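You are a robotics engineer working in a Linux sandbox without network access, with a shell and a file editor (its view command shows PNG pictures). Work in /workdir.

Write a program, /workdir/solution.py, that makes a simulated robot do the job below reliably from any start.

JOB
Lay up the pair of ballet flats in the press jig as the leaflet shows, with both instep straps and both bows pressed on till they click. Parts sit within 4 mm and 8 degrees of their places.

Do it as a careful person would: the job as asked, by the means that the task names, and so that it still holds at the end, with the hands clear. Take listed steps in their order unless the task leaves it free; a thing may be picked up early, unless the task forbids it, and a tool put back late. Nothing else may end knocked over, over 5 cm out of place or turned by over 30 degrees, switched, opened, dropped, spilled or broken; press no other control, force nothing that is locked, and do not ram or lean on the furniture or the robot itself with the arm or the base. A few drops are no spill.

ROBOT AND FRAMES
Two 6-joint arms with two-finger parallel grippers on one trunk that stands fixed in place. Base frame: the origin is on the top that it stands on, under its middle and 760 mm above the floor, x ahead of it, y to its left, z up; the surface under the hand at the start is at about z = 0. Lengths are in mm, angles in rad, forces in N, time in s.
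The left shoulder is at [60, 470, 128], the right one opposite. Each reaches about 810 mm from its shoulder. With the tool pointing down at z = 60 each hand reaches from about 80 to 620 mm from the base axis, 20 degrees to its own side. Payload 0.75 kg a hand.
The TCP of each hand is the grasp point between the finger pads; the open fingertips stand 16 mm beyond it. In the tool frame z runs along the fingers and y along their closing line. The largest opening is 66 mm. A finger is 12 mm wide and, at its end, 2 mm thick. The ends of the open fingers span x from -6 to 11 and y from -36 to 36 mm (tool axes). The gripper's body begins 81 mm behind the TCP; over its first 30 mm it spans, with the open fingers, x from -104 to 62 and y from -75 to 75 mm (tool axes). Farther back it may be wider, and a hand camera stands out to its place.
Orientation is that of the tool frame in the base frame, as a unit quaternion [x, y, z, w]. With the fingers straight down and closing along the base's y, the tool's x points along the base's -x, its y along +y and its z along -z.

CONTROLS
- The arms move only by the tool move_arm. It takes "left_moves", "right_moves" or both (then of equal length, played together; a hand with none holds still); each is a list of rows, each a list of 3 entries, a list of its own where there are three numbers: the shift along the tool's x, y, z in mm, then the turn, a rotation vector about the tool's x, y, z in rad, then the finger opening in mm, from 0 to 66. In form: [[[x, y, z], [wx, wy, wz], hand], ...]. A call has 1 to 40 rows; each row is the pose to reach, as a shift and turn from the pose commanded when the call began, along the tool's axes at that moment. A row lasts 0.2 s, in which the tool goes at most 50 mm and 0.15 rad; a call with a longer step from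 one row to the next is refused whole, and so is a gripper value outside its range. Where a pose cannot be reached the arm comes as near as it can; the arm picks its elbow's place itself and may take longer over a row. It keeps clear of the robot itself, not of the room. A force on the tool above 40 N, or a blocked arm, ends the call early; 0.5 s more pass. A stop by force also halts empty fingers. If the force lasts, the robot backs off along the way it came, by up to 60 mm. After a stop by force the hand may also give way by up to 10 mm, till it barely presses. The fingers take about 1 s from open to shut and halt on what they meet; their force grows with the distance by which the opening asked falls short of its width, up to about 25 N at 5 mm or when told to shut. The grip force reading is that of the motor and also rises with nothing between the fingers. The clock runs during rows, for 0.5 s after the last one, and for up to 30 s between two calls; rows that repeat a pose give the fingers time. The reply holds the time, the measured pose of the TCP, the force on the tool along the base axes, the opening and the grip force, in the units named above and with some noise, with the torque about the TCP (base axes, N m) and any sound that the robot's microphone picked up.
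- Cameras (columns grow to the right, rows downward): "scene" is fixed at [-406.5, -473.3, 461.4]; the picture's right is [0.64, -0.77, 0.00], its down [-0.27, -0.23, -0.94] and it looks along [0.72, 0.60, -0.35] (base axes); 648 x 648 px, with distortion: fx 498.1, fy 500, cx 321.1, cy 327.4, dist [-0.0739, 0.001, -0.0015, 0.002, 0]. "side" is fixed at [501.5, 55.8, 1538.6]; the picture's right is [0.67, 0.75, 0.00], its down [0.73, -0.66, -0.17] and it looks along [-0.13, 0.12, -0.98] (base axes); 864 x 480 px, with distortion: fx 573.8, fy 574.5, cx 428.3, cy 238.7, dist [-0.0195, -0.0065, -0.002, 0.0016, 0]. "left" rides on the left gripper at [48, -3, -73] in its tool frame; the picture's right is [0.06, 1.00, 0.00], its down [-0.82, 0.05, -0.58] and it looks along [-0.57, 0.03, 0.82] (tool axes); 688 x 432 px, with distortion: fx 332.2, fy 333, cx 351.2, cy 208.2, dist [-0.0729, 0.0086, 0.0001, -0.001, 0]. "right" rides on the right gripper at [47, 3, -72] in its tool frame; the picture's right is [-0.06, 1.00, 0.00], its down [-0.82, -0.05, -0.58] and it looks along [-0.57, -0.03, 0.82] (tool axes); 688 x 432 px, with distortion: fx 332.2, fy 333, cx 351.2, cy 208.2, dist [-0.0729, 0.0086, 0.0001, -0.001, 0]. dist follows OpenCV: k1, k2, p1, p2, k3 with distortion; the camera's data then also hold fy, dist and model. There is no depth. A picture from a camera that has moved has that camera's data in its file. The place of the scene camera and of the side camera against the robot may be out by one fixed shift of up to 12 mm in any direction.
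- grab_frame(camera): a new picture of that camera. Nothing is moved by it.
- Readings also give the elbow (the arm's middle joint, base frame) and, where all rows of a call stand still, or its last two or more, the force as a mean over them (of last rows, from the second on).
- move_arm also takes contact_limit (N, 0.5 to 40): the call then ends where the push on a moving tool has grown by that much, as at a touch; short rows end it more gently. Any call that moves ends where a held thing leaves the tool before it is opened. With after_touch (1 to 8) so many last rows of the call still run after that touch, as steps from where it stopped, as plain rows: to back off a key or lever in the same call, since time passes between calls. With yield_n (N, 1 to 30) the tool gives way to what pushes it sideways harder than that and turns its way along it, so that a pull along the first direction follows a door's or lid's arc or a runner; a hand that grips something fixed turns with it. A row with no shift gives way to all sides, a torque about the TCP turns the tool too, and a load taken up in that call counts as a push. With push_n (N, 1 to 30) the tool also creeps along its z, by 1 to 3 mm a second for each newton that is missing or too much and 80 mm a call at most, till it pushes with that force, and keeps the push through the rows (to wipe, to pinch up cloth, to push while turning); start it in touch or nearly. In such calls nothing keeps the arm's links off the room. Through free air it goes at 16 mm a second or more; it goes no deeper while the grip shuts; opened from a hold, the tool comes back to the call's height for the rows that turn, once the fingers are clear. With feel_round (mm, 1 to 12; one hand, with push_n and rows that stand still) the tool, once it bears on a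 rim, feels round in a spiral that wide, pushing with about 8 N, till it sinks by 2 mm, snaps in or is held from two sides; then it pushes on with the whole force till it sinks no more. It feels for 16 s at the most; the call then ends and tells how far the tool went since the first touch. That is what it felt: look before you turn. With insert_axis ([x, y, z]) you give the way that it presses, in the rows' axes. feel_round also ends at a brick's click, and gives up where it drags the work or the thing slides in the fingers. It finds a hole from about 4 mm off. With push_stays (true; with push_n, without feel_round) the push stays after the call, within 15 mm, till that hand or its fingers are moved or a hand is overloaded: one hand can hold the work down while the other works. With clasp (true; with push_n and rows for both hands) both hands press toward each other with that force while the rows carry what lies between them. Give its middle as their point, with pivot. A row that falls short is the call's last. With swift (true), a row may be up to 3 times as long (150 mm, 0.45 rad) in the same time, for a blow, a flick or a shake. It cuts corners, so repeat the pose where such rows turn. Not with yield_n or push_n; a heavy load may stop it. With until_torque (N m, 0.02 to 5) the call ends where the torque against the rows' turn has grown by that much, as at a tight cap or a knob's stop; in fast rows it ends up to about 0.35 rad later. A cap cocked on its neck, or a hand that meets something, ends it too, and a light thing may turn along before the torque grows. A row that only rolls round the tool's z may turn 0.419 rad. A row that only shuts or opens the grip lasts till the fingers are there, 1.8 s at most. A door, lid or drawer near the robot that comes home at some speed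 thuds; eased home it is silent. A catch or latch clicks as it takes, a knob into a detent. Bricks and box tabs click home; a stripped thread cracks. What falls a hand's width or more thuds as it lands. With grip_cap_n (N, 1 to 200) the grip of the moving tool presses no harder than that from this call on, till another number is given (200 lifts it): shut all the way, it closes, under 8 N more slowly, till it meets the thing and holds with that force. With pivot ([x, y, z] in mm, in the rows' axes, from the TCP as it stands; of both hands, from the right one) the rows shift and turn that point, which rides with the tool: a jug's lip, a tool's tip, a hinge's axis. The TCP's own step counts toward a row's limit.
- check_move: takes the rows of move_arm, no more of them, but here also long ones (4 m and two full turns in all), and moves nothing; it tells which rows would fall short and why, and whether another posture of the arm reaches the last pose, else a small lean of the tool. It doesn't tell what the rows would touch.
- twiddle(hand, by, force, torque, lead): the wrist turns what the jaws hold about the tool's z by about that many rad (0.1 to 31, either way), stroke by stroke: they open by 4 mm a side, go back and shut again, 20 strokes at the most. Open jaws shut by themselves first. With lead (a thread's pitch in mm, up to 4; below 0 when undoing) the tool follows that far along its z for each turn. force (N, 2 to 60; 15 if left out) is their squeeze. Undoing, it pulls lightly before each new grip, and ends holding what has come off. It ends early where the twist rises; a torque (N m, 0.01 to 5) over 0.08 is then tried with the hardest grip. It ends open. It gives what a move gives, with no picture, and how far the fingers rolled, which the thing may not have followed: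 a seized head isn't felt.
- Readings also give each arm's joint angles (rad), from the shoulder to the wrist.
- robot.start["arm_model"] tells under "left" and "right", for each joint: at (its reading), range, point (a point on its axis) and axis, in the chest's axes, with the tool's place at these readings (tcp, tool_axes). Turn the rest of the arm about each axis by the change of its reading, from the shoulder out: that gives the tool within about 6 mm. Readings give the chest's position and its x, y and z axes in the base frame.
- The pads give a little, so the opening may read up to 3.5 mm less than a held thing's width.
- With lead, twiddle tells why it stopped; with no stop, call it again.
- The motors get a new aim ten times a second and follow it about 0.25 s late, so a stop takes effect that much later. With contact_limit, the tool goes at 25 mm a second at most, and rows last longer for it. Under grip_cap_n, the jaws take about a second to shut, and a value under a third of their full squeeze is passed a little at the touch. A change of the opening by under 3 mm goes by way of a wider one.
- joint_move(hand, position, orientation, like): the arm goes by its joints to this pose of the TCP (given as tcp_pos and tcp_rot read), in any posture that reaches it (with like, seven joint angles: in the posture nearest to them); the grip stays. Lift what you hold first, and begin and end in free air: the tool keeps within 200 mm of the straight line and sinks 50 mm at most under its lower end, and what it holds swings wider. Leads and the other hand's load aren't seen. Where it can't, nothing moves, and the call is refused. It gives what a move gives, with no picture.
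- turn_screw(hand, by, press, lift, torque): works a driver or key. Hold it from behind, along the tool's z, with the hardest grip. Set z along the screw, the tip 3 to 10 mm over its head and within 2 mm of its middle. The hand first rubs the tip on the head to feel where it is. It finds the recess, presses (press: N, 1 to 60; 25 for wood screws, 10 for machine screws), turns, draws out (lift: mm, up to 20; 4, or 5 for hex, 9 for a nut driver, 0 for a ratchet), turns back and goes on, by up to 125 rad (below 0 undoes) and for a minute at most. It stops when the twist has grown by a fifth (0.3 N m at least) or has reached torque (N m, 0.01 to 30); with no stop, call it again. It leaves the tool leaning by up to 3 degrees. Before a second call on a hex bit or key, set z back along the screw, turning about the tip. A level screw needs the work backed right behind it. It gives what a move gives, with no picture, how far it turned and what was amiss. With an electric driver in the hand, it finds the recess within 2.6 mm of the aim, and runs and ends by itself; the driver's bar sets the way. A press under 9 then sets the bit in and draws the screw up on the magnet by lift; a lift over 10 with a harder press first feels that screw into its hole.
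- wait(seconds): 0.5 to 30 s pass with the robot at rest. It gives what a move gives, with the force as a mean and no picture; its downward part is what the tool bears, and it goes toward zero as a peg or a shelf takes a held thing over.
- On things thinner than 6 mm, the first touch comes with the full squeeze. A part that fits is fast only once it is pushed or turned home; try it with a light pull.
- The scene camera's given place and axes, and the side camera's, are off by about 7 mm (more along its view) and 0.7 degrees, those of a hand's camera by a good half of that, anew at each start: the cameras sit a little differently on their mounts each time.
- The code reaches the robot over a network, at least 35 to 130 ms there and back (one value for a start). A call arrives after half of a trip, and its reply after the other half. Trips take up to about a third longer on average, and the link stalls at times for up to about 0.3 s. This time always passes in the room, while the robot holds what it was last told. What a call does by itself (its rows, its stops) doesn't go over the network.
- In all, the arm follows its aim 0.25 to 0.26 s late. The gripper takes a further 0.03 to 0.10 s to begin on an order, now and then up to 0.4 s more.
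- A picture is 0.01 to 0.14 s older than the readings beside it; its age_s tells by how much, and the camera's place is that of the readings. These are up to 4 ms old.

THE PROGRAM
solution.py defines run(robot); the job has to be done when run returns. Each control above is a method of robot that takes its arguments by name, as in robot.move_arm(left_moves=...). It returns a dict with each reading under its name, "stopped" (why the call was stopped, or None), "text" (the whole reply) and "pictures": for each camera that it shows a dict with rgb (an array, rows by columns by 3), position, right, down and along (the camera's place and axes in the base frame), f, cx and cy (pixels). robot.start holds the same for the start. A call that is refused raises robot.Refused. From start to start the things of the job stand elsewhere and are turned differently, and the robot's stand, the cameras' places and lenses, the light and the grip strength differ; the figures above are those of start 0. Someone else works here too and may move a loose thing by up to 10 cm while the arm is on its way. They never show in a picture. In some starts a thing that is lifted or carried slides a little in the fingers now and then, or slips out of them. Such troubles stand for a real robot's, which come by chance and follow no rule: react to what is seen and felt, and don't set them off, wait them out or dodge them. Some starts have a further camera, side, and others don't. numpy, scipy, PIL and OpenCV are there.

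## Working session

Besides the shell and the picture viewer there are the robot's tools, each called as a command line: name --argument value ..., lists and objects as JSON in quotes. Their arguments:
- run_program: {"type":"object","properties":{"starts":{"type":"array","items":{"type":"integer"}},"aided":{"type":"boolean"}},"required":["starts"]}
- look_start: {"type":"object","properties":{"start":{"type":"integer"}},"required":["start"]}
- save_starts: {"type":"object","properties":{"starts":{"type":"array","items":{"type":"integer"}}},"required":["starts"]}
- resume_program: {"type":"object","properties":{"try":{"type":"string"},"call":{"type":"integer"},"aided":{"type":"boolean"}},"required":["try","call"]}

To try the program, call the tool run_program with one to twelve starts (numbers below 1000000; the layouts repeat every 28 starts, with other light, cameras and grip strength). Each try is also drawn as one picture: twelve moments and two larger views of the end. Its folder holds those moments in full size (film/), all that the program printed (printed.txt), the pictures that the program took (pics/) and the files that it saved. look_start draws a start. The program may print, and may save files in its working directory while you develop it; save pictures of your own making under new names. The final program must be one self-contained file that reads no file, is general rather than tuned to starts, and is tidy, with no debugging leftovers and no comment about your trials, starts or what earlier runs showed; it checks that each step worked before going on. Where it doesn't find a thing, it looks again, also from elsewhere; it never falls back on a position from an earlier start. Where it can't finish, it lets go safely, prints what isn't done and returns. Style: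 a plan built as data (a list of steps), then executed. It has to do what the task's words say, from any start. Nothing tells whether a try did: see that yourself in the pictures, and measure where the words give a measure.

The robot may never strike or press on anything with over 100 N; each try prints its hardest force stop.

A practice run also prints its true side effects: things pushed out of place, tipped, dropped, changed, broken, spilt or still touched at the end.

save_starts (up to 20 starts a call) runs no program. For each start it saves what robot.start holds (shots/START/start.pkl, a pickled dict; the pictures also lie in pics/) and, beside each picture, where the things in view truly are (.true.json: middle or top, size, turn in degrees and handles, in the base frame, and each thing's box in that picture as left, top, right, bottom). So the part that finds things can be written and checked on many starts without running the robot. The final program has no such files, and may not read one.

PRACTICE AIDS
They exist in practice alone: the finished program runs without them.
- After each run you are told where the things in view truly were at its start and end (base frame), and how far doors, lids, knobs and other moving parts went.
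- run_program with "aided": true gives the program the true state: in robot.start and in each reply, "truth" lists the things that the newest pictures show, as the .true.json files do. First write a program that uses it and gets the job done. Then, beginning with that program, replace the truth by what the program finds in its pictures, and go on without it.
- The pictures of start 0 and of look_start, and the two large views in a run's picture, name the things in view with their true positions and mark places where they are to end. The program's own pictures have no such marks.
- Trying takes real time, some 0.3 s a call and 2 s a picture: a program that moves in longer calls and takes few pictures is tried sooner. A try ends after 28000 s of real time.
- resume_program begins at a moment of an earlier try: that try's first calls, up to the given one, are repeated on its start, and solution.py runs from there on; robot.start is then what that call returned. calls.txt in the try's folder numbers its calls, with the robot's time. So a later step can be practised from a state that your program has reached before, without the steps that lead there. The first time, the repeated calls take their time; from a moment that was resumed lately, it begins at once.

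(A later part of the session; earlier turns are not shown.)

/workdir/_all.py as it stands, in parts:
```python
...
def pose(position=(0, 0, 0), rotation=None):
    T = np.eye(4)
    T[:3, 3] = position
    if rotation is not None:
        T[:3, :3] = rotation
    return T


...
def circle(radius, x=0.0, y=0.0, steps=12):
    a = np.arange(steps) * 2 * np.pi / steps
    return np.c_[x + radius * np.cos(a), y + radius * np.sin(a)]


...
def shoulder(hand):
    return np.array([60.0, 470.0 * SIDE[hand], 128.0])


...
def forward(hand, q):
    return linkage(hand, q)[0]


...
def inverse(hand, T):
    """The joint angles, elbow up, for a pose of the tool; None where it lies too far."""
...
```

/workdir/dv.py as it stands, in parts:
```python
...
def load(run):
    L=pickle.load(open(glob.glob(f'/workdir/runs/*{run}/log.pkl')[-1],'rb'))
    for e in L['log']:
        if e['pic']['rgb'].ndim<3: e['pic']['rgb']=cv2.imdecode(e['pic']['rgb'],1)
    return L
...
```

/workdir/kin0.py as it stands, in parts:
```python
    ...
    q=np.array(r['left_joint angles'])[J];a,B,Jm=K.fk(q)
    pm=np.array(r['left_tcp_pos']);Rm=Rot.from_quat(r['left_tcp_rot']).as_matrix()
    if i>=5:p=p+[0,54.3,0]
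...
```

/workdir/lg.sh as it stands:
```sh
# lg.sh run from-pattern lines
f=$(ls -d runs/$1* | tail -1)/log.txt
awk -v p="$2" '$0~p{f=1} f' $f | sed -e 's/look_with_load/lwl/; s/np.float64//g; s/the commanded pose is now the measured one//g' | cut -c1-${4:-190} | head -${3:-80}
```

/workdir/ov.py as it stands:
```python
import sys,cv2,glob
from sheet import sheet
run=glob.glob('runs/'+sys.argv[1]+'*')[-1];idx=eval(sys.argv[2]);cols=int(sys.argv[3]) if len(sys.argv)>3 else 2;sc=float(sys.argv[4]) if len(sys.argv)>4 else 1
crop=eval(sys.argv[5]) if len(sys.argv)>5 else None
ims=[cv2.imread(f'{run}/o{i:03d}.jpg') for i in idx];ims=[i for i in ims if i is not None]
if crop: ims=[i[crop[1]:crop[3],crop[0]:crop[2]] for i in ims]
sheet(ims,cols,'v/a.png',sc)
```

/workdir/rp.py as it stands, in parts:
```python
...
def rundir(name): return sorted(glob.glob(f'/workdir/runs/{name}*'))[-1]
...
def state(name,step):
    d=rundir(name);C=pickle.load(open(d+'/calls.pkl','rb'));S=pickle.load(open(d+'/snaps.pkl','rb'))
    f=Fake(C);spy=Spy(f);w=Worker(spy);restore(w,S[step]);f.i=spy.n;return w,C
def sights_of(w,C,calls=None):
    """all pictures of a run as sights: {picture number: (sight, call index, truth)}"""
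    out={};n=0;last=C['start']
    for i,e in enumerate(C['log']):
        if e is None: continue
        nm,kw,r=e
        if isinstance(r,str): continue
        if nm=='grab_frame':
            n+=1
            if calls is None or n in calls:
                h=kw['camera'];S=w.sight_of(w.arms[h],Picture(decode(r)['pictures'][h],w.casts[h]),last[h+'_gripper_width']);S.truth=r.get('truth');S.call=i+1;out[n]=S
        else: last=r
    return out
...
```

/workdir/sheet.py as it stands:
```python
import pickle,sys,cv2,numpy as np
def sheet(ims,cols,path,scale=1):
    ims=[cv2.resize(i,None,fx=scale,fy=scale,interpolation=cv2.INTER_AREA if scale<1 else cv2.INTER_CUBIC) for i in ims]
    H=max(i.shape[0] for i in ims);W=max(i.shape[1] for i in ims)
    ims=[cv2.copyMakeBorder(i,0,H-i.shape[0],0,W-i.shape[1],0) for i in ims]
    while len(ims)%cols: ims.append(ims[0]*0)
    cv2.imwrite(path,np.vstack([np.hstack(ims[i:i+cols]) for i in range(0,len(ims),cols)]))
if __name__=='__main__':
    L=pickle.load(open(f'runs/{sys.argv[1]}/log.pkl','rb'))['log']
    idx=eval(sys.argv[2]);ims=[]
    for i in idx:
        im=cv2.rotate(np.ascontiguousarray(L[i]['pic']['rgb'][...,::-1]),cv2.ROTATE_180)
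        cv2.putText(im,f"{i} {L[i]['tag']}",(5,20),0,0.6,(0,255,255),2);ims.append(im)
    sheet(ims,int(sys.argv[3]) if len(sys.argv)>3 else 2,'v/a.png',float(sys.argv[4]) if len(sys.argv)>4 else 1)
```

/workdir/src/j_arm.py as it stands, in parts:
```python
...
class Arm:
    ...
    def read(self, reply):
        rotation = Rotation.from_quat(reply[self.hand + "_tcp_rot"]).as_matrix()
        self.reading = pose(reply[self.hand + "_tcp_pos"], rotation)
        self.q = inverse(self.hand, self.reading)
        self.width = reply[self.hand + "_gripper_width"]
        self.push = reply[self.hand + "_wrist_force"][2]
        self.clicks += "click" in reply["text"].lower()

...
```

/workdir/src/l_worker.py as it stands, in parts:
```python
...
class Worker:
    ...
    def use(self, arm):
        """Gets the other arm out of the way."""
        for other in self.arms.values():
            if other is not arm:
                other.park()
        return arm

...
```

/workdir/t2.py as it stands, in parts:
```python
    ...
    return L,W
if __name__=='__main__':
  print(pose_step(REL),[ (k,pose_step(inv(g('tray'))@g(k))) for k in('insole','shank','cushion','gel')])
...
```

View /workdir/runs/013_start29/film.png

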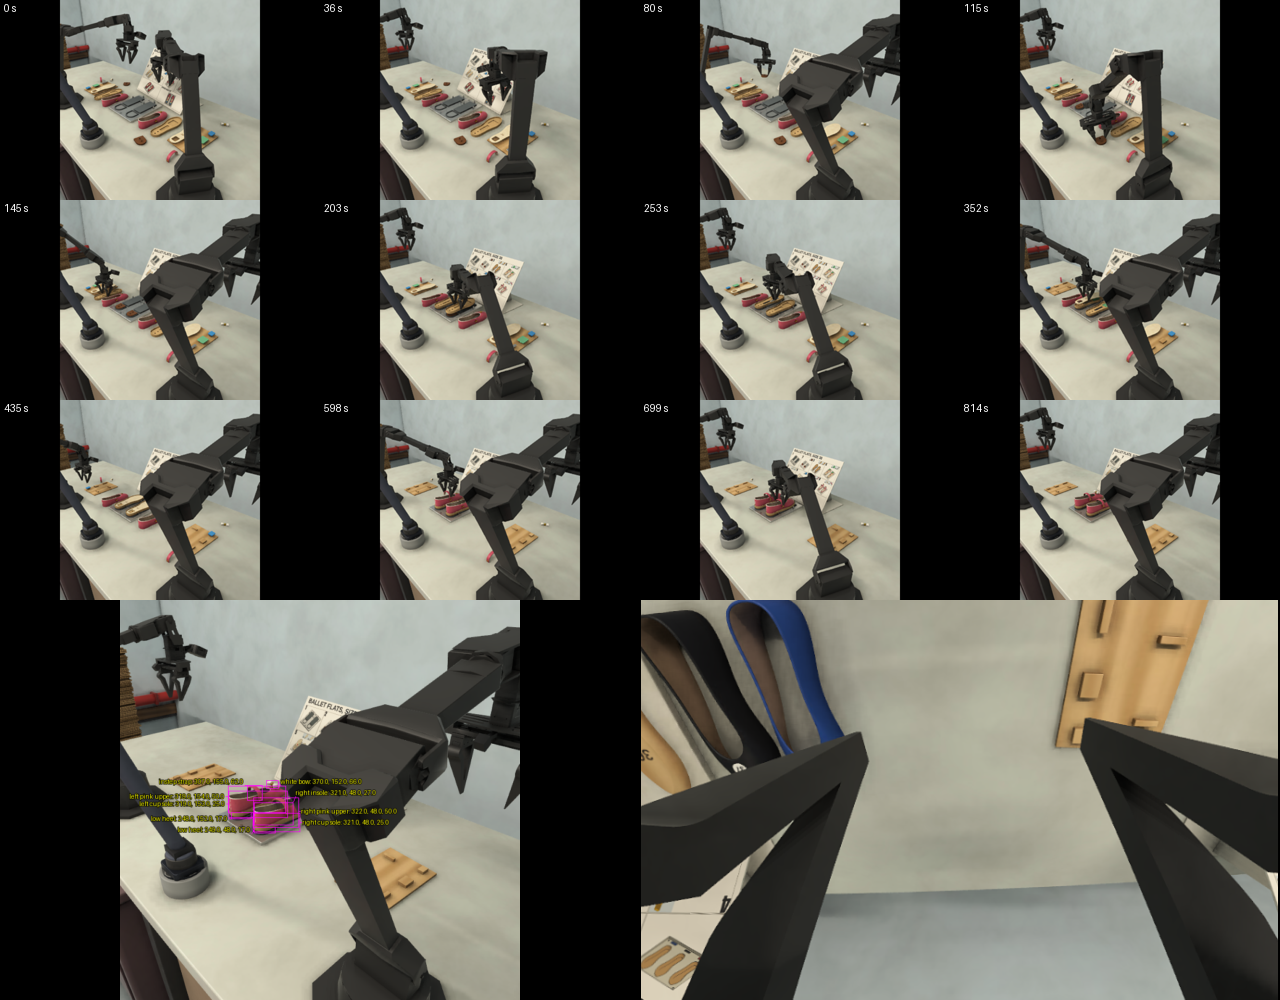

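```bash
cd /workdir; ./lg.sh 013_start29 "STEP strap 1" 175 150 | grep -v "approach off"
```

```text
STEP strap 1 call 558 real 590 cpu 36
   pic113 c561 inspect<pick tray:0.74/32/0/0 strap:0.92/144/1/1
   pic114 c565 pick<lay tray:0.88/20/0/0 strap:0.92/156/1/1
     c569 open 67 -> 65.7 moved [-0.1  0.  -0.1] F4
     c570 l lower    tip [389.1 606.3   5.5] off [0.1 0.6 0.7] lag [ 3  1  0 -1  3  1] F4 w65.7
     c571 open 0 -> 53.9 moved [ 0.  -0.3 -1. ] F7
   pic115 c574 lwl<put upper:0.70/172/2/2 sole:0.46/57/1/1 insole:0.60/37/1/1 jig:0.80/81/1/1 upper:0.75/197/2/2 strap*:0.54/149/1/24
strap: the strap does not show in the fingers
   pic116 c578 lwl<put upper:0.75/189/1/1 sole:0.49/33/0/0 insole:0.00/0/0/0 jig:0.86/79/2/2 sole:0.83/45/2/2 strap*:0.52/147/0/0
     c579 open 64 -> 63.9 moved [-0.1  0.3 -0.9] F2
     c581 open 66 -> 63.9 moved [-0.1  0.2  0.9] F-5
   pic117 c584 inspect<pick upper:0.65/216/6/6 jig:0.96/69/0/0 sole:0.67/41/2/2 insole:0.56/14/0/0 upper:0.70/207/1/1 strap:0.77/143/28/49
   pic118 c588 pick<lay jig:0.96/74/1/1 upper:0.68/195/1/1 insole:0.61/16/0/0 sole:0.73/42/2/2 upper:0.70/226/2/2 strap:0.79/135/9/17
     c589 open 67 -> 63.9 moved [ 2.2  0.2 -0.6] F4
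     c590 l lower    tip [305.3 157.3  57.6] off [1.7 1.1 0.6] lag [-3  4 -2  1  5  0] F4 w63.9
     c591 open 0 -> 53.9 moved [-0.3 -0.4 -0.8] F4
   pic119 c595 lwl<put upper:0.66/178/4/4 sole:0.42/53/0/0 insole:0.60/33/0/0 jig:0.81/80/7/7 upper:0.77/206/4/4 strap*:0.63/150/3/25
strap: the strap does not show in the fingers
   pic120 c599 lwl<put upper:0.72/192/3/3 sole:0.52/38/0/0 insole:0.00/0/0/0 jig:0.84/77/6/6 sole:0.77/45/1/1 strap*:0.50/148/0/0
     c600 open 64 -> 64.0 moved [-0.3  0.7 -0.7] F2
     c602 open 66 -> 64.0 moved [ 0.1 -0.   0.4] F-5
   pic121 c604 inspect<pick upper:0.65/187/2/2 sole:0.46/67/1/1 insole:0.69/21/1/1 jig:0.85/94/3/3 upper:0.77/196/3/3 strap:0.56/137/24/306
   pic122 c608 pick<lay upper:0.71/172/1/1 sole:0.48/63/0/0 insole:0.00/0/0/0 jig:0.86/85/2/2 upper:0.79/203/1/1 strap:0.57/142/8/13
     c612 open 67 -> 64.0 moved [ 0.   0.1 -0.1] F3
     c613 l lower    tip [300.3 157.8  58.6] off [0.7 0.2 1.5] lag [ 2  6 -5 -3 12  7] F3 w64.0
     c615 l lower    tip [300.1 158.   57.3] off [0.4 0.5 1.4] lag [ 1  1  3 -2  3  4] F4 w64.0
     c616 open 0 -> 53.9 moved [ 0.  -0.1 -1.1] F4
   pic123 c619 lwl<put upper:0.70/176/5/5 sole:0.42/61/0/0 insole:0.56/31/1/1 jig:0.84/82/1/1 upper:0.78/207/2/2 strap*:0.61/144/5/5
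   pic124 c623 lwl<put upper:0.72/198/5/5 sole:0.49/34/0/0 insole:0.00/0/0/0 jig:0.83/81/3/3 upper:0.69/168/2/2 strap*:0.55/144/1/1
   !! 627 joint_move None ['heard: snap']
     c627 l lower    tip [301.  157.6  55.2] off [ 0.2 -0.4  3.4] lag [ 2  0 -7  3 16 -3] F12 w53.9
   pic125 c628 put<lay upper:0.70/204/5/5 sole:0.51/26/0/0 insole:0.00/0/0/0 jig:0.80/84/1/1 sole:0.76/46/2/2 strap*:0.57/151/1/1
     c629 l lower    tip [301.  157.4  55. ] off [ 0.3 -0.5  6.3] lag [ 1 -7 -8  3 19 -4] F21 w53.9
     c630 l lower    tip [301.2 157.   54.9] off [ 0.5 -0.8  9.2] lag [  1 -13 -10   4  22  -4] F24 w53.9
     c631 l lower    tip [301.4 156.6  54.7] off [ 0.6 -1.1 12. ] lag [  2 -19 -11   2  24  -2] F29 w53.9
     c632 l lower    tip [301.7 156.3  54.3] off [ 0.9 -1.4 14.6] lag [  2 -24 -14   2  29  -1] F31 w53.9
     c633 l lower    tip [302.2 156.1  53.2] off [ 1.3 -1.5 16.5] lag [  2 -29 -13   0  28  -2] F32 w54.0
     c634 l lower    tip [302.8 155.9  51.9] off [ 1.8 -1.6 18.2] lag [  2 -34 -12  -1  27   1] F36 w54.0
     c635 l lower    tip [301.2 158.1  52.9] off [ 0.5  0.2 -1.8] lag [ 3  3  7 -2 -7 -5] F1 w53.9
click False
     c636 open 64 -> 63.9 moved [-0.8  1.3 -1.2] F1
     c638 open 66 -> 63.9 moved [-0.  -0.   0.4] F-5
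laid strap 1 True ((0.7962238045101164), (0.5055751467163818)) [-0.41 -0.29  0.4   0.   -0.   -0.01]
   pic126 c640 inspect<lay upper:0.72/192/3/3 sole:0.42/55/1/1 insole:0.39/23/0/0 jig:0.81/95/1/1 upper:0.79/192/1/1 strap:0.60/150/2/2
   TRUE strap [307.0, 154.0, 62.0] yaw 90.0 tilt 0 [47.0, 77.0] est [301.8 157.9  45.7] 179.0 0.8
STEP strap -1 call 640 real 721 cpu 41
   pic127 c643 inspect<pick tray:0.98/39/1/1 strap:0.86/158/1/1
   pic128 c647 pick<lay tray:0.99/31/1/1 strap:0.80/174/0/0
     c651 open 67 -> 65.7 moved [-0.  -0.1 -0.1] F3
     c652 r lower    tip [ 162.8 -297.5    5.5] off [1.1 0.  0.7] lag [ -2   0  -4   2   9 -10] F4 w65.7
     c653 open 0 -> 54.1 moved [-0.   0.1 -0.4] F9
   pic129 c656 lwl<put upper:0.71/161/4/4 sole:0.39/43/0/0 insole:0.55/17/2/2 jig:0.82/78/5/5 upper:0.76/152/11/11 strap*:0.55/141/1/1
   pic130 c660 lwl<put upper:0.65/217/2/2 sole:0.61/21/0/0 insole:0.00/0/0/0 jig:0.83/82/5/5 strap*:0.57/154/1/1
   !! 673 joint_move None ['heard: snap']
     c673 r lower    tip [301.9  51.3  52.1] off [-0.  -0.2  1.4] lag [ 1 36 -1  1  7 -2] F4 w54.1
   pic131 c674 put<lay upper:0.65/219/5/5 sole:0.52/23/1/1 insole:0.00/0/0/0 jig:0.86/74/6/6 strap*:0.45/148/1/1
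     c675 r lower    tip [302.   51.5  51.8] off [ 0.1 -0.2  4.1] lag [ 1 30  2  1  6 -3] F5 w54.1
     c676 r lower    tip [302.1  51.5  51.8] off [ 0.2 -0.2  7.1] lag [ 1 30 -8  1 16 -3] F7 w54.1
     c677 r lower    tip [302.1  51.6  51.8] off [ 0.2 -0.2 10.1] lag [ 1 23 -5  1 16 -3] F9 w54.1
     c678 r lower    tip [302.2  51.5  51.7] off [ 0.3 -0.3 13.1] lag [ 1 19 -6  0 19 -3] F11 w54.1
     c679 r lower    tip [302.3  51.5  51.8] off [ 0.4 -0.3 16.2] lag [ 1 12 -4  0 19 -4] F13 w54.1
     c680 r lower    tip [302.4  51.5  51.8] off [ 0.4 -0.4 19.1] lag [ 0  6 -2  2 19 -5] F14 w54.1
     c681 r lower    tip [302.8  51.1  63.4] off [ 0.8 -0.8  9.8] lag [-1 10 21  1 -6 -4] F-4 w54.1
click False
     c682 open 64 -> 64.2 moved [0.1 0.1 0.2] F1
     c684 open 66 -> 64.2 moved [0.1 0.2 0.3] F-3
laid strap -1 True ((0.9440903180964022), (0.5678112911668739)) [ 0.71  0.12  0.39  0.01 -0.    0.01]
   pic132 c686 inspect<lay upper:0.71/200/4/4 sole:0.50/34/3/3 insole:0.00/0/0/0 jig:0.81/94/2/2 sole:0.56/46/6/6 strap:0.62/183/2/2
   TRUE strap [307.0, 154.0, 62.0] yaw 90.0 tilt 0 [47.0, 77.0] est [301.9  51.1  46. ] 0.2 0.5
STEP bow 1 call 686 real 796 cpu 42
   pic133 c689 inspect<pick tray:0.98/36/0/0 bow:0.73/106/2/2
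   pic134 c693 pick<lay tray:0.94/22/4/4 bow:0.64/136/2/2
     c697 open 48 -> 47.9 moved [ 0.2  0.1 -0.5] F3
     c698 l lower    tip [453.9 563.2   2.7] off [0.1 0.1 0.6] lag [3 2 1 1 4 1] F3 w47.9
     c699 open 0 -> 36.4 moved [-0.2  0.3 -1.1] F7
   pic135 c702 lwl<put upper:0.62/115/3/3 sole:0.57/41/0/0 insole:0.00/0/0/0 upper:0.73/157/4/4 sole:0.81/40/0/0 bow*:0.61/115/1/7
   pic136 c706 lwl<put insole:0.00/0/0/0 sole:0.44/48/2/2 upper:0.75/121/3/3 upper:0.69/138/1/1 sole:0.76/44/0/0 bow*:0.60/102/0/27
   !! 713 joint_move None ['heard: snap']
     c713 l lower    tip [364.5 152.9  61.6] off [ 0.2 -0.1  1.4] lag [1 0 3 0 1 4] F6 w36.4
   pic137 c714 put<lay upper:0.72/133/3/3 sole:0.58/52/2/2 insole:0.00/0/0/0 sole:0.74/45/0/0 upper:0.59/92/1/1 bow*:0.64/97/1/1
     c715 l lower    tip [364.1 152.7  61. ] off [-0.1 -0.6  3.7] lag [ 3 -2 -1  0  8  3] F14 w36.4
     c716 l lower    tip [364.3 152.4  60.7] off [ 0.  -0.8  6.5] lag [ 4 -7 -3 -2 11  5] F16 w36.4
     c717 l lower    tip [364.5 152.2  60.7] off [ 0.2 -1.   9.5] lag [  4 -10  -9  -2  20   3] F18 w36.4
     c718 l lower    tip [365.1 151.9  60. ] off [ 0.8 -1.3 11.8] lag [  4 -15  -9  -2  19   1] F22 w36.4
     c719 l lower    tip [365.5 151.7  59.6] off [ 1.1 -1.5 14.4] lag [  3 -20 -11  -1  21   1] F23 w36.4
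     c720 l lower    tip [366.2 151.2  58. ] off [ 1.8 -1.9 15.8] lag [  3 -23 -11  -2  19   2] F24 w36.5
   !! 721 joint_move None ['heard: pop']
     c721 l lower    tip [363.1 154.2  59.2] off [-1.1  0.8 -4. ] lag [ 2  8 10  0 -4 -1] F0 w36.5
click False
     c722 open 46 -> 46.4 moved [-0.1  0.2  0.1] F1
     c724 open 66 -> 65.5 moved [-0.  -0.2  0.7] F-4
laid bow 1 True ((1.3147865835571715), (1.1168689715891744)) [-0.55  1.03  1.05  0.    0.   -0.01]
   pic138 c726 inspect<lay sole:0.31/60/3/3 upper:0.65/128/14/14 insole:0.00/0/0/0 upper:0.72/172/5/5 sole:0.78/39/2/2 bow:0.71/113/7/7
   TRUE bow [370.0, 152.0, 66.0] yaw -90.0 tilt 0 [61.0, 71.0] est [364.  153.9  60. ] -1.2 0.6
STEP bow -1 call 726 real 842 cpu 43
   pic139 c729 inspect<pick bow:0.73/127/2/2
   pic140 c733 pick<lay bow:0.67/157/3/3
     c737 open 48 -> 48.1 moved [-0.7 -0.6 -1.1] F4
     c738 r lower    tip [ 513.7 -344.2    5.2] off [ 0.7 -1.4  0.8] lag [  2   4  -3 -14   9  12] F4 w48.1
     c740 r lower    tip [ 513.2 -344.2    4.7] off [ 0.2 -1.5  0.9] lag [ 1  3 -1 -7 10  3] F4 w48.1
     c741 open 0 -> 36.2 moved [ 0.   0.1 -0.8] F5
   pic141 c745 lwl<put upper:0.58/105/1/1 sole:0.65/27/1/1 insole:0.00/0/0/0 upper:0.58/98/16/16 sole:0.28/26/2/2 bow*:0.62/133/5/20
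   pic142 c749 lwl<put upper:0.68/101/1/1 sole:0.74/33/3/3 insole:0.00/0/0/0 sole:0.50/37/12/12 insole:0.00/0/0/0 bow*:0.62/129/1/1
     c762 r lower    tip [368.7  55.9  65.9] off [0.9 0.4 5. ] lag [-1 14 -1  9  5  0] F3 w36.2
   pic143 c763 put<lay upper:0.65/111/5/5 sole:0.59/30/3/3 insole:0.00/0/0/0 sole:0.45/39/13/13 insole:0.00/0/0/0 bow*:0.66/121/2/2
   pic144 c768 lwl<put sole:0.61/33/1/1 insole:0.00/0/0/0 upper:0.67/105/8/8 sole:0.46/35/16/16 insole:0.00/0/0/0 bow*:0.57/133/0/0
   !! 772 joint_move None ['heard: snap']
     c772 r lower    tip [365.5  55.6  63.2] off [-1.8  0.4  2. ] lag [ 5 11  6  1  5 -3] F9 w36.2
   pic145 c773 put<lay upper:0.64/126/3/3 insole:0.00/0/0/0 sole:0.76/29/1/1 sole:0.49/44/9/9 insole:0.00/0/0/0 bow*:0.65/114/1/1
   pic146 c778 lwl<put upper:0.06/104/0/0 sole:0.03/34/0/0 insole:0.00/0/0/0 sole:0.42/36/13/13 insole:0.00/0/0/0 bow*:0.63/128/1/5
     c782 r lower    tip [365.5  56.   65.9] off [-1.3  0.7  4.6] lag [ 4 10 -2  7 10  0] F6 w36.2
   pic147 c783 put<lay upper:0.20/118/1/1 insole:0.00/0/0/0 sole:0.46/32/0/0 sole:0.55/41/14/14 insole:0.00/0/0/0 bow*:0.60/121/1/1
     c784 r lower    tip [366.1  56.1  65.7] off [-1.2  1.1  7.5] lag [ 5  7 -4  4 12 -2] F10 w36.2
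     c785 r lower    tip [366.3  56.1  65.6] off [-1.1  1.1 10.4] lag [ 5  2 -3  2 13 -4] F14 w36.2
     c786 r lower    tip [366.4  56.2  65.5] off [-1.   1.2 13.3] lag [  5   1 -11   3  21  -7] F15 w36.2
     c787 r lower    tip [366.5  56.2  65.5] off [-1.   1.2 16.3] lag [  6  -3 -14  -1  26  -5] F16 w36.2
     c788 r lower    tip [366.5  56.3  65.4] off [-0.9  1.2 19.1] lag [  6  -9 -11  -1  24  -6] F19 w36.2
     c789 r lower    tip [366.6  56.3  65.3] off [-0.9  1.2 22. ] lag [  7 -13 -12  -2  27  -5] F21 w36.2
     c790 r lower    tip [366.7  54.2  65.5] off [-0.6 -0.7  1.3] lag [ 3  5 20  2 -6  0] F-2 w36.2
click False
     c791 open 46 -> 46.2 moved [0.4 0.1 0.6] F-1
     c793 open 66 -> 66.2 moved [ 0.3  0.3 -0.2] F1
laid bow -1 True ((2.7788012190332596), (2.2456708031303543)) [ 0.03 -1.88  1.59  0.   -0.08  0.05]
   pic148 c795 inspect<lay upper:0.61/120/35/35 sole:0.47/27/5/5 insole:0.00/0/0/0 insole:0.00/0/0/0 sole:0.62/37/3/3 bow:0.66/130/5/14
   TRUE bow [370.0, 152.0, 66.0] yaw -90.0 tilt 0 [61.0, 71.0] est [365.1  53.2  60.5] 2.4 4.8
END call 796 real 917 cpu 46
```

```bash
cd /workdir; python3 ov.py 013_start29 "[114,115,116,125,126,134,136,138]" 2 1.3
```

```text
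(no output)
```

View /workdir/v/a.png

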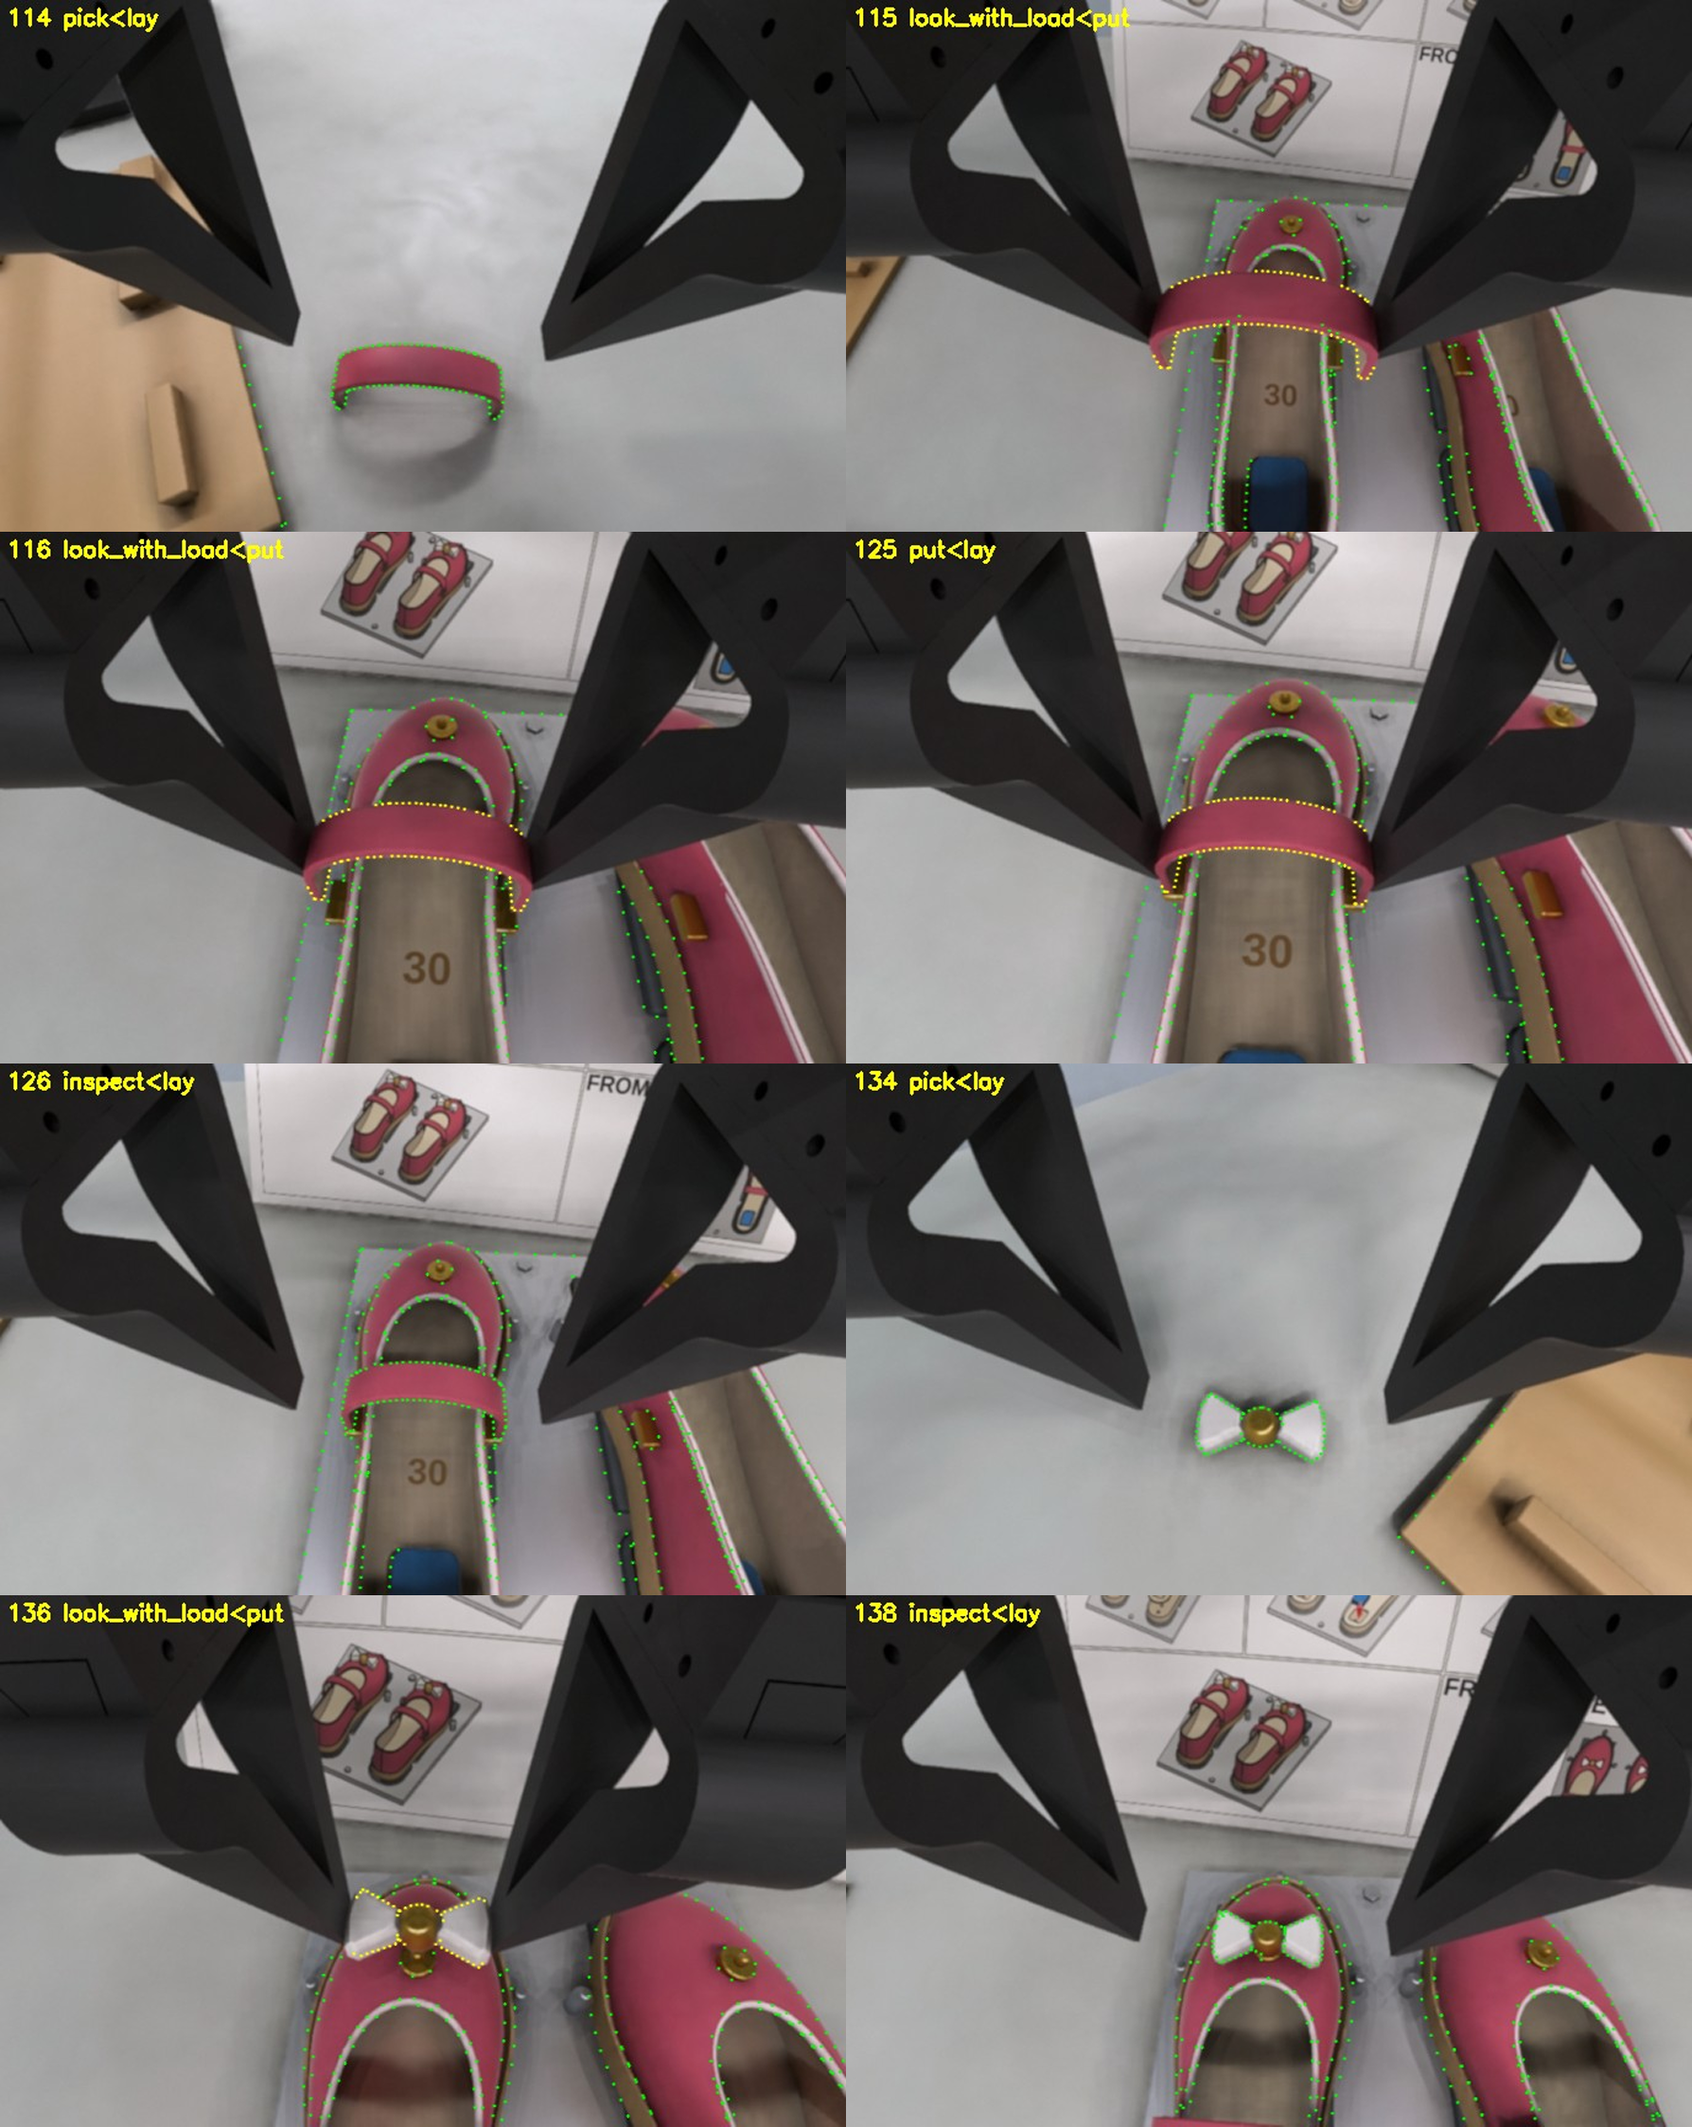

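```bash
cd /workdir; ./lg.sh 013_start30 "STEP upper 1" 48 170; echo; ./lg.sh 013_start31 "STOCK" 8 700;  ./lg.sh 013_start31 "STEP heel -1" 14 170; ./lg.sh 013_start31 "STEP sole -1" 26 170
```

```text
STEP upper 1 call 489 real 488 cpu 29
   pic103 c492 inspect<pick upper:0.67/137/1/1 jig:0.69/49/0/0 insole:0.98/34/0/0 sole:0.93/61/1/1 gel:0.94/18/1/1 upper:0.70/228/1/1
     c495 approach off [-0.4  0.1  1.5] yaw 5.3 lag [-1  1  2  8  4  0]
   pic104 c496 pick<lay upper:0.64/120/1/1 jig:0.93/38/0/0 sole:0.89/36/0/0 insole:0.98/24/0/0 gel:0.93/16/0/0 upper:0.69/222/2/2
     c499 approach off [ 0.6 -0.1 -0.4] yaw -3.2 lag [1 2 2 3 4 2]
     c500 open 54 -> 53.8 moved [ 0.4  0.2 -0.4] F3
     c501 l lower    tip [ 97.3 159.1  11.3] off [ 1.  -1.   0.7] lag [ 2  2 -1 -6  4  3] F4 w53.8
     c503 l lower    tip [ 96.7 159.7  10.8] off [ 0.5 -0.3  0.8] lag [ 0  2 -1  2  8 -4] F4 w53.8
     c504 open 0 -> 41.9 moved [ 0.5  0.4 -0.6] F10
   pic105 c508 lwl<put jig:0.73/78/1/1 insole:0.92/129/2/2 sole:0.63/64/2/2 sole:0.88/83/3/3 insole:0.98/57/1/1 upper*:0.67/256/6/6
     c511 approach off [-0.3  0.  -2.5] yaw -2.5 lag [ 1  5  6  5 -2 -1]
   pic106 c512 lwl<put jig:0.90/63/1/1 insole:0.68/74/3/3 sole:0.81/16/0/0 sole:0.72/71/3/3 upper:0.53/61/1/1 upper*:0.65/252/1/1
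     c515 approach off [ 0.1  0.2 -0.6] yaw 0.9 lag [1 7 3 3 1 0]
     c518 approach off [-0.5  0.1  0.7] yaw 0.9 lag [3 8 1 1 5 3]
     c521 approach off [ 0.3 -0.4  0.6] yaw 2.8 lag [3 7 1 1 3 5]
     c524 approach off [ 0.1  0.2 -0. ] yaw 0.7 lag [1 6 3 3 1 4]
     c525 l lower    tip [283.1  53.6  40.1] off [ 0.2 -0.6  2.1] lag [1 2 2 6 2 0] F5 w41.9
   pic107 c526 put<lay jig:0.91/67/1/1 insole:0.71/48/1/1 sole:0.00/0/0/0 upper:0.55/68/1/1 gel:0.48/92/4/4 upper*:0.66/248/1/1
     c530 approach off [0.3 0.3 0.6] yaw -0.4 lag [1 6 0 3 6 3]
   pic108 c531 lwl<put jig:0.91/65/1/1 insole:0.48/77/7/7 sole:0.79/41/0/0 sole:0.75/70/3/3 insole:0.91/20/0/0 upper*:0.66/250/2/2
     c534 approach off [-0.7  0.3 -0.6] yaw -2.4 lag [1 6 2 4 6 1]
     c537 approach off [ 0.  -0.5 -0.7] yaw 3.5 lag [ 2  5  5  3 -1  5]
     c540 approach off [ 0.  -0.   0.8] yaw -2.4 lag [2 4 5 4 0 3]
     c541 l lower    tip [282.9  54.1  40.1] off [-0.  -0.2  2. ] lag [2 0 5 4 1 2] F6 w42.1
   pic109 c542 put<lay jig:0.93/70/0/0 insole:0.61/46/1/1 sole:0.00/0/0/0 upper:0.57/67/1/1 gel:0.05/63/2/2 upper*:0.58/258/3/3
     c546 approach off [0.1 0.3 0.2] yaw -1.7 lag [1 6 2 4 4 1]
   pic110 c547 lwl<put jig:0.91/64/0/0 insole:0.46/77/10/10 sole:0.76/41/0/0 sole:0.76/72/3/3 insole:0.82/26/0/0 upper*:0.67/258/2/133
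     c550 approach off [ 0.6  0.2 -0.6] yaw -3.1 lag [ 0  8  0  4  6 -2]
     c553 approach off [-0.3  0.1  0.1] yaw -1.3 lag [ 1  7  2  2  4 -2]
     c554 l lower    tip [284.6  53.9  41.4] off [ 0.  -0.6  3.1] lag [3 0 1 1 5 0] F4 w41.9
   pic111 c555 put<lay jig:0.92/69/0/0 insole:0.61/51/0/0 sole:0.00/0/0/0 upper:0.66/67/0/0 sole:0.79/50/2/2 upper*:0.61/251/8/8
     c559 approach off [-0.1 -0.  -0.2] yaw 7.2 lag [2 6 3 2 3 4]
upper: the upper does not come to its place
     c560 open 52 -> 51.8 moved [-0.   0.2 -1.5] F2
     c562 open 66 -> 65.8 moved [0.6 0.8 0.8] F-4
   pic112 c565 inspect<pick jig:0.80/170/2/2 sole:0.60/68/5/5 insole:0.51/88/1/1 insole:0.89/89/3/3 sole:0.75/99/1/1 upper:0.50/215/3/543
     c568 approach off [ 0.3 -0.3  0.7] yaw 1.4 lag [1 7 0 3 5 4]
   pic113 c569 pick<lay sole:0.23/20/0/0 insole:0.57/51/1/1 jig:0.82/109/2/2 sole:0.85/79/0/0 insole:0.96/55/1/1 upper:0.50/213/3/50
     c572 approach off [-0.3  0.2 -0.6] yaw -4.3 lag [1 6 3 3 2 1]
     c575 approach off [ 0.2 -0.2  0.8] yaw -0.2 lag [1 5 2 4 3 1]
     c578 approach off [ 0.  -0.4  0.4] yaw 2.0 lag [ 1  9 -5  5 10  2]
     c581 approach off [-0.4 -0.2 -2.9] yaw 1.8 lag [ 1 12 -3  5  8  4]
     c582 open 54 -> 53.7 moved [-0.1  0.2 -0.4] F1
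     c583 l lower    tip [274.5  55.2  53.7] off [-0.4  0.   2.7] lag [ 3  5 -1  3  8  5] F2 w53.7
     c585 l lower    tip [274.7  55.   51.7] off [-0.3 -0.2  2.9] lag [ 3  6 -3  3  9  5] F3 w53.7
     c587 l lower    tip [274.7  55.3  50.5] off [-0.3  0.1  2.3] lag [ 2  6 -1  3  7  5] F3 w53.7
     c588 open 0 -> 41.0 moved [-0.   0.2 -1.2] F9
upper: the upper does not show in the fingers

STOCK insole(325,585)q0.97 upper(239,341)q0.74 sole(304,437)q0.87 jig(323,197)q0.79 insole(288,-152)q0.95 upper(302,30)q0.82 sole(298,-55)q0.86 tray(332,622)q0.00 tray(291,-190)q0.00 leaflet(464,234)q0.85 heel(118,-206)q0.95 heel(482,507)q0.98 strap(387,-340)q0.91 strap(167,611)q0.86 bow(444,-120)q0.79 bow(462,632)q0.74 cushion(322,665)q0.96 cushion(302,-233)q0.98 gel(364,-235)q0.96 gel(258,670)q0.00 shank(230,-230)q0.97 shank(396,661)q0.98
STEP heel 1 call 47 real 80 cpu 24
   pic21 c50 inspect<pick tray:0.64/149/2/2 insole:0.96/138/7/7 sole:0.89/74/1/1 shank:0.65/62/1/1 cushion:0.95/60/1/1 heel:0.80/155/1/1
     c53 approach off [-0.2 -0.7 -0.3] yaw -3.8 lag [3 6 0 1 7 2]
   pic22 c54 pick<lay tray:0.80/85/1/1 insole:0.95/111/2/2 bow:0.71/92/2/2 shank:0.88/72/21/21 heel:0.00/216/0/0
heel: the heel was not where it had been
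   pic23 c56 find<lose tray:0.95/90/0/0 insole:0.99/39/0/0 shank:0.98/79/1/1 bow:0.64/58/2/2
     c57 open 76 -> 65.9 moved [ 0.1 -0.1  0.3] F-3
STEP heel -1 call 95 real 129 cpu 26
   pic30 c97 inspect<pick shank:0.95/73/0/0 cushion:0.93/37/1/1 heel:0.97/154/2/2
     c100 approach off [ 0.   1.  -4.1] yaw 6.7 lag [ 1 11 -2  0  8  7]
   pic31 c101 pick<relay shank:0.98/72/1/1 heel:0.97/207/1/1
     c104 approach off [ 0.9  1.6 -8.9] yaw -5.9 lag [-1 19  0  1  7  1]
     c107 approach off [-1.2  0.1 -2.1] yaw -0.1 lag [ 0 18  7  1  2  2]
     c110 approach off [ 0.8  1.4 -4.2] yaw 2.0 lag [-1 18 15  4 -3  0]
     c113 approach off [ 0.2 -0.8  5.2] yaw -1.6 lag [-1 17  7  3  4 -1]
     c114 open 62 -> 61.5 moved [ 0.6 -0.  -0.9] F2
     c115 l lower    tip [ 119.4 -206.9   12.4] off [ 1.  -1.5  8.1] lag [-1  5  8 -1  1  0] F4 w61.5
     c117 l lower    tip [ 119.6 -207.3    8.5] off [ 1.1 -1.9  8.1] lag [-1  5  7 -2 -1 -1] F3 w61.5
     c119 l lower    tip [ 119.5 -207.     8.6] off [ 1.  -1.6  8.2] lag [-1  3 11 -2 -3 -2] F2 w61.5
     c121 l lower    tip [ 119.4 -207.     7.5] off [ 0.9 -1.6  7.2] lag [-1  7  5 -3  2  1] F3 w61.5
     c123 open 0 -> 0.1 moved [-0.1 -0.9  5.1] F-0
STEP sole -1 call 233 real 254 cpu 34
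   pic51 c235 inspect<pick insole:0.84/187/3/3 upper:0.73/210/2/2 tray:0.91/125/2/2 jig:0.84/81/3/3 heel:0.77/55/3/3 sole:0.88/188/1/1
     c238 approach off [ 0.5  0.7 -2.3] yaw 3.7 lag [ 1  9 -1  1  5  5]
   pic52 c239 pick<lay tray:0.98/38/1/1 bow:0.76/82/3/3 sole:0.88/204/0/0
     c242 approach off [-0.3  1.1 -4.8] yaw -4.2 lag [ 0 14  0  2  5  1]
     c245 approach off [-0.   0.7 -4.2] yaw 3.7 lag [ 0 17  4  1  1  4]
     c248 approach off [ 0.1 -0.2 -1.3] yaw 1.8 lag [-1 18  5  4 -1  4]
     c249 open 62 -> 62.3 moved [ 0.6  0.1 -1.3] F2
     c250 l lower    tip [275.9 -56.1   9.2] off [1.2 0.  5.5] lag [-2  8  6  2  1  0] F0 w62.3
     c252 l lower    tip [276.4 -56.9   7.7] off [ 1.7 -0.8  8. ] lag [-1 10 -7  0 11  2] F3 w62.3
     c254 l lower    tip [276.1 -56.9   7.7] off [ 1.4 -0.8  8. ] lag [-1  9 -5  0 10  3] F2 w62.3
     c256 l lower    tip [275.9 -56.7   7.1] off [ 1.2 -0.6  7.4] lag [ 0 10 -5 -1 11  3] F3 w62.3
     c258 open 0 -> 0.2 moved [-0.7  0.1  0.7] F-3
sole: the fingers closed to 0 mm on the sole
     c259 open 10 -> 10.0 moved [ 0.8 -0.6  1.7] F-2
     c261 open 66 -> 65.9 moved [0.4 0.1 1. ] F-2
   pic53 c263 inspect<pick insole:0.83/191/4/4 upper:0.73/199/1/1 tray:0.97/110/3/3 bow:0.76/51/1/1 heel:0.63/30/3/3 sole:0.87/186/0/0
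     c266 approach off [-0.3 -0.7  6.7] yaw 1.3 lag [1 8 1 2 4 7]
   pic54 c267 pick<lay tray:0.98/40/1/1 insole:0.87/46/2/2 upper:0.70/180/2/2 bow:0.74/78/2/2 sole:0.89/193/1/1
     c268 open 62 -> 61.9 moved [ 0.3  0.2 -2. ] F2
     c269 l lower    tip [275.3 -56.4   5.6] off [ 0.6 -0.3  1.7] lag [ 1  8 -5 -1  9  0] F3 w61.9
     c271 l lower    tip [275.3 -56.8   4. ] off [ 0.7 -0.6  1.5] lag [ 1 10 -8 -1 10  2] F4 w61.9
     c272 open 0 -> 50.4 moved [ 0.1  0.4 -1.2] F2
sole: the left arm finds no clear way
     c274 open 60 -> 60.0 moved [ 0.3 -0.3  2.4] F-3
     c276 open 66 -> 65.8 moved [-0.5  0.   4.4] F-3
```

```bash
cd /workdir; cat > lagd.py <<'E'
from rp import *
import sys
def moves(run):
    C=pickle.load(open(rundir(run)+'/calls.pkl','rb'));last=C['start'];out=[];cmd={}
    def qof(r,h): return inverse(h,pose(r[h+'_tcp_pos'],Rotation.from_quat(r[h+'_tcp_rot']).as_matrix()))
    for i,e in enumerate(C['log']):
        if e is None or isinstance(e[2],str): continue
        nm,kw,r=e
        if 'left_tcp_pos' not in r: continue
        if nm=='joint_move':
            h=kw['hand'];c=np.delete(kw['like'],2)
            nxt=C['log'][i+1] if i+1<len(C['log']) else None
            later=qof(nxt[2],h) if nxt and nxt[0]=='wait' else None
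            out.append(dict(i=i+1,h=h,q0=qof(last,h),c0=cmd.get(h),c=c,q=qof(r,h),dt=r['clock']-last['clock'],later=later,F=r[h+'_wrist_force'][2],w=r[h+'_gripper_width']))
            cmd[h]=c
        last=r
    return out
if __name__=='__main__':
    import matplotlib;matplotlib.use('Agg');import matplotlib.pyplot as plt
    runs=['013_start29','013_start30','013_start31','013_start32']
    fig,ax=plt.subplots(4,6,figsize=(22,12))
    for a,run in zip(ax,runs):
        M=[m for m in moves(run) if m['h']=='left' and m['c0'] is not None]
        for j in range(6):
            d=np.array([m['c'][j]-m['q0'][j] for m in M]);l=np.array([m['q'][j]-m['c'][j] for m in M])
            r=[np.linalg.norm(forward(m['h'],m['c'])[:2,3]-shoulder(m['h'])[:2]) for m in M]
            a[j].scatter(np.clip(d,-.15,.15)*1000,l*1000,c=r,s=9,cmap='jet',vmin=200,vmax=680);a[j].grid();a[j].set_ylim(-30,40);a[j].set_title(f'{run} j{j}')
    plt.tight_layout();plt.savefig('v/a.png',dpi=80)
E
python3 lagd.py
```

```text
Traceback (most recent call last):
  File "/workdir/lagd.py", line 19, in <module>
    import matplotlib;matplotlib.use('Agg');import matplotlib.pyplot as plt
    ^^^^^^^^^^^^^^^^^
ModuleNotFoundError: No module named 'matplotlib'
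```

```bash
cd /workdir; cat > plot.py <<'E'
import cv2,numpy as np
def scatter(x,y,c=None,xl=None,yl=None,title='',size=(330,260),xt=None,yt=None,cl=None):
    W,H=size;im=np.full((H,W,3),255,np.uint8);x=np.asarray(x,float);y=np.asarray(y,float)
    xl=xl or (x.min(),x.max());yl=yl or (y.min(),y.max())
    X=lambda v:(v-xl[0])/(xl[1]-xl[0])*(W-1);Y=lambda v:(yl[1]-v)/(yl[1]-yl[0])*(H-1)
    for t in xt or []: cv2.line(im,(int(X(t)),0),(int(X(t)),H),(0,0,0) if t==0 else (215,215,215));cv2.putText(im,f'{t:g}',(int(X(t))+2,H-3),0,.35,(0,0,0))
    for t in yt or []: cv2.line(im,(0,int(Y(t))),(W,int(Y(t))),(0,0,0) if t==0 else (215,215,215));cv2.putText(im,f'{t:g}',(2,int(Y(t))-2),0,.35,(0,0,0))
    if c is None: col=np.tile([200,0,0],(len(x),1))
    else:
        c=np.asarray(c,float);cl=cl or (c.min(),c.max());col=cv2.applyColorMap(np.uint8(np.clip((c-cl[0])/(cl[1]-cl[0]+1e-9),0,1)*255),cv2.COLORMAP_JET)[:,0]
    for a,b,k in zip(x,y,col): cv2.circle(im,(int(X(np.clip(a,*xl))),int(Y(np.clip(b,*yl)))),2,[int(v) for v in k],-1)
    cv2.putText(im,title,(30,12),0,.45,(0,0,0));cv2.rectangle(im,(0,0),(W-1,H-1),(0,0,0));return im
def grid(ims,cols,f='v/a.png'):
    while len(ims)%cols: ims.append(np.full_like(ims[0],255))
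    cv2.imwrite(f,np.vstack([np.hstack(ims[i:i+cols]) for i in range(0,len(ims),cols)]))
E
python3 - <<'E'
s=open('/workdir/lagd.py').read().split("if __name__")[0]
s+='''if __name__=='__main__':
    from plot import *
    ims=[]
    for run in ['013_start29','013_start30','013_start31','013_start32']:
        M=[m for m in moves(run) if m['h']=='left' and m['c0'] is not None]
        for j in range(5):
            d=np.array([m['c'][j]-m['q0'][j] for m in M]);l=np.array([m['q'][j]-m['c'][j] for m in M])
            r=[np.linalg.norm(forward(m['h'],m['c'])[:2,3]-shoulder(m['h'])[:2]) for m in M]
            ims.append(scatter(d*1000,l*1000,r,(-120,120),(-25,40),f'{run} j{j}',xt=range(-100,101,50),yt=range(-20,41,10),cl=(200,680)))
    grid(ims,5)
'''
open('/workdir/lagd.py','w').write(s)
E
python3 lagd.py
```

```text
(no output)
```

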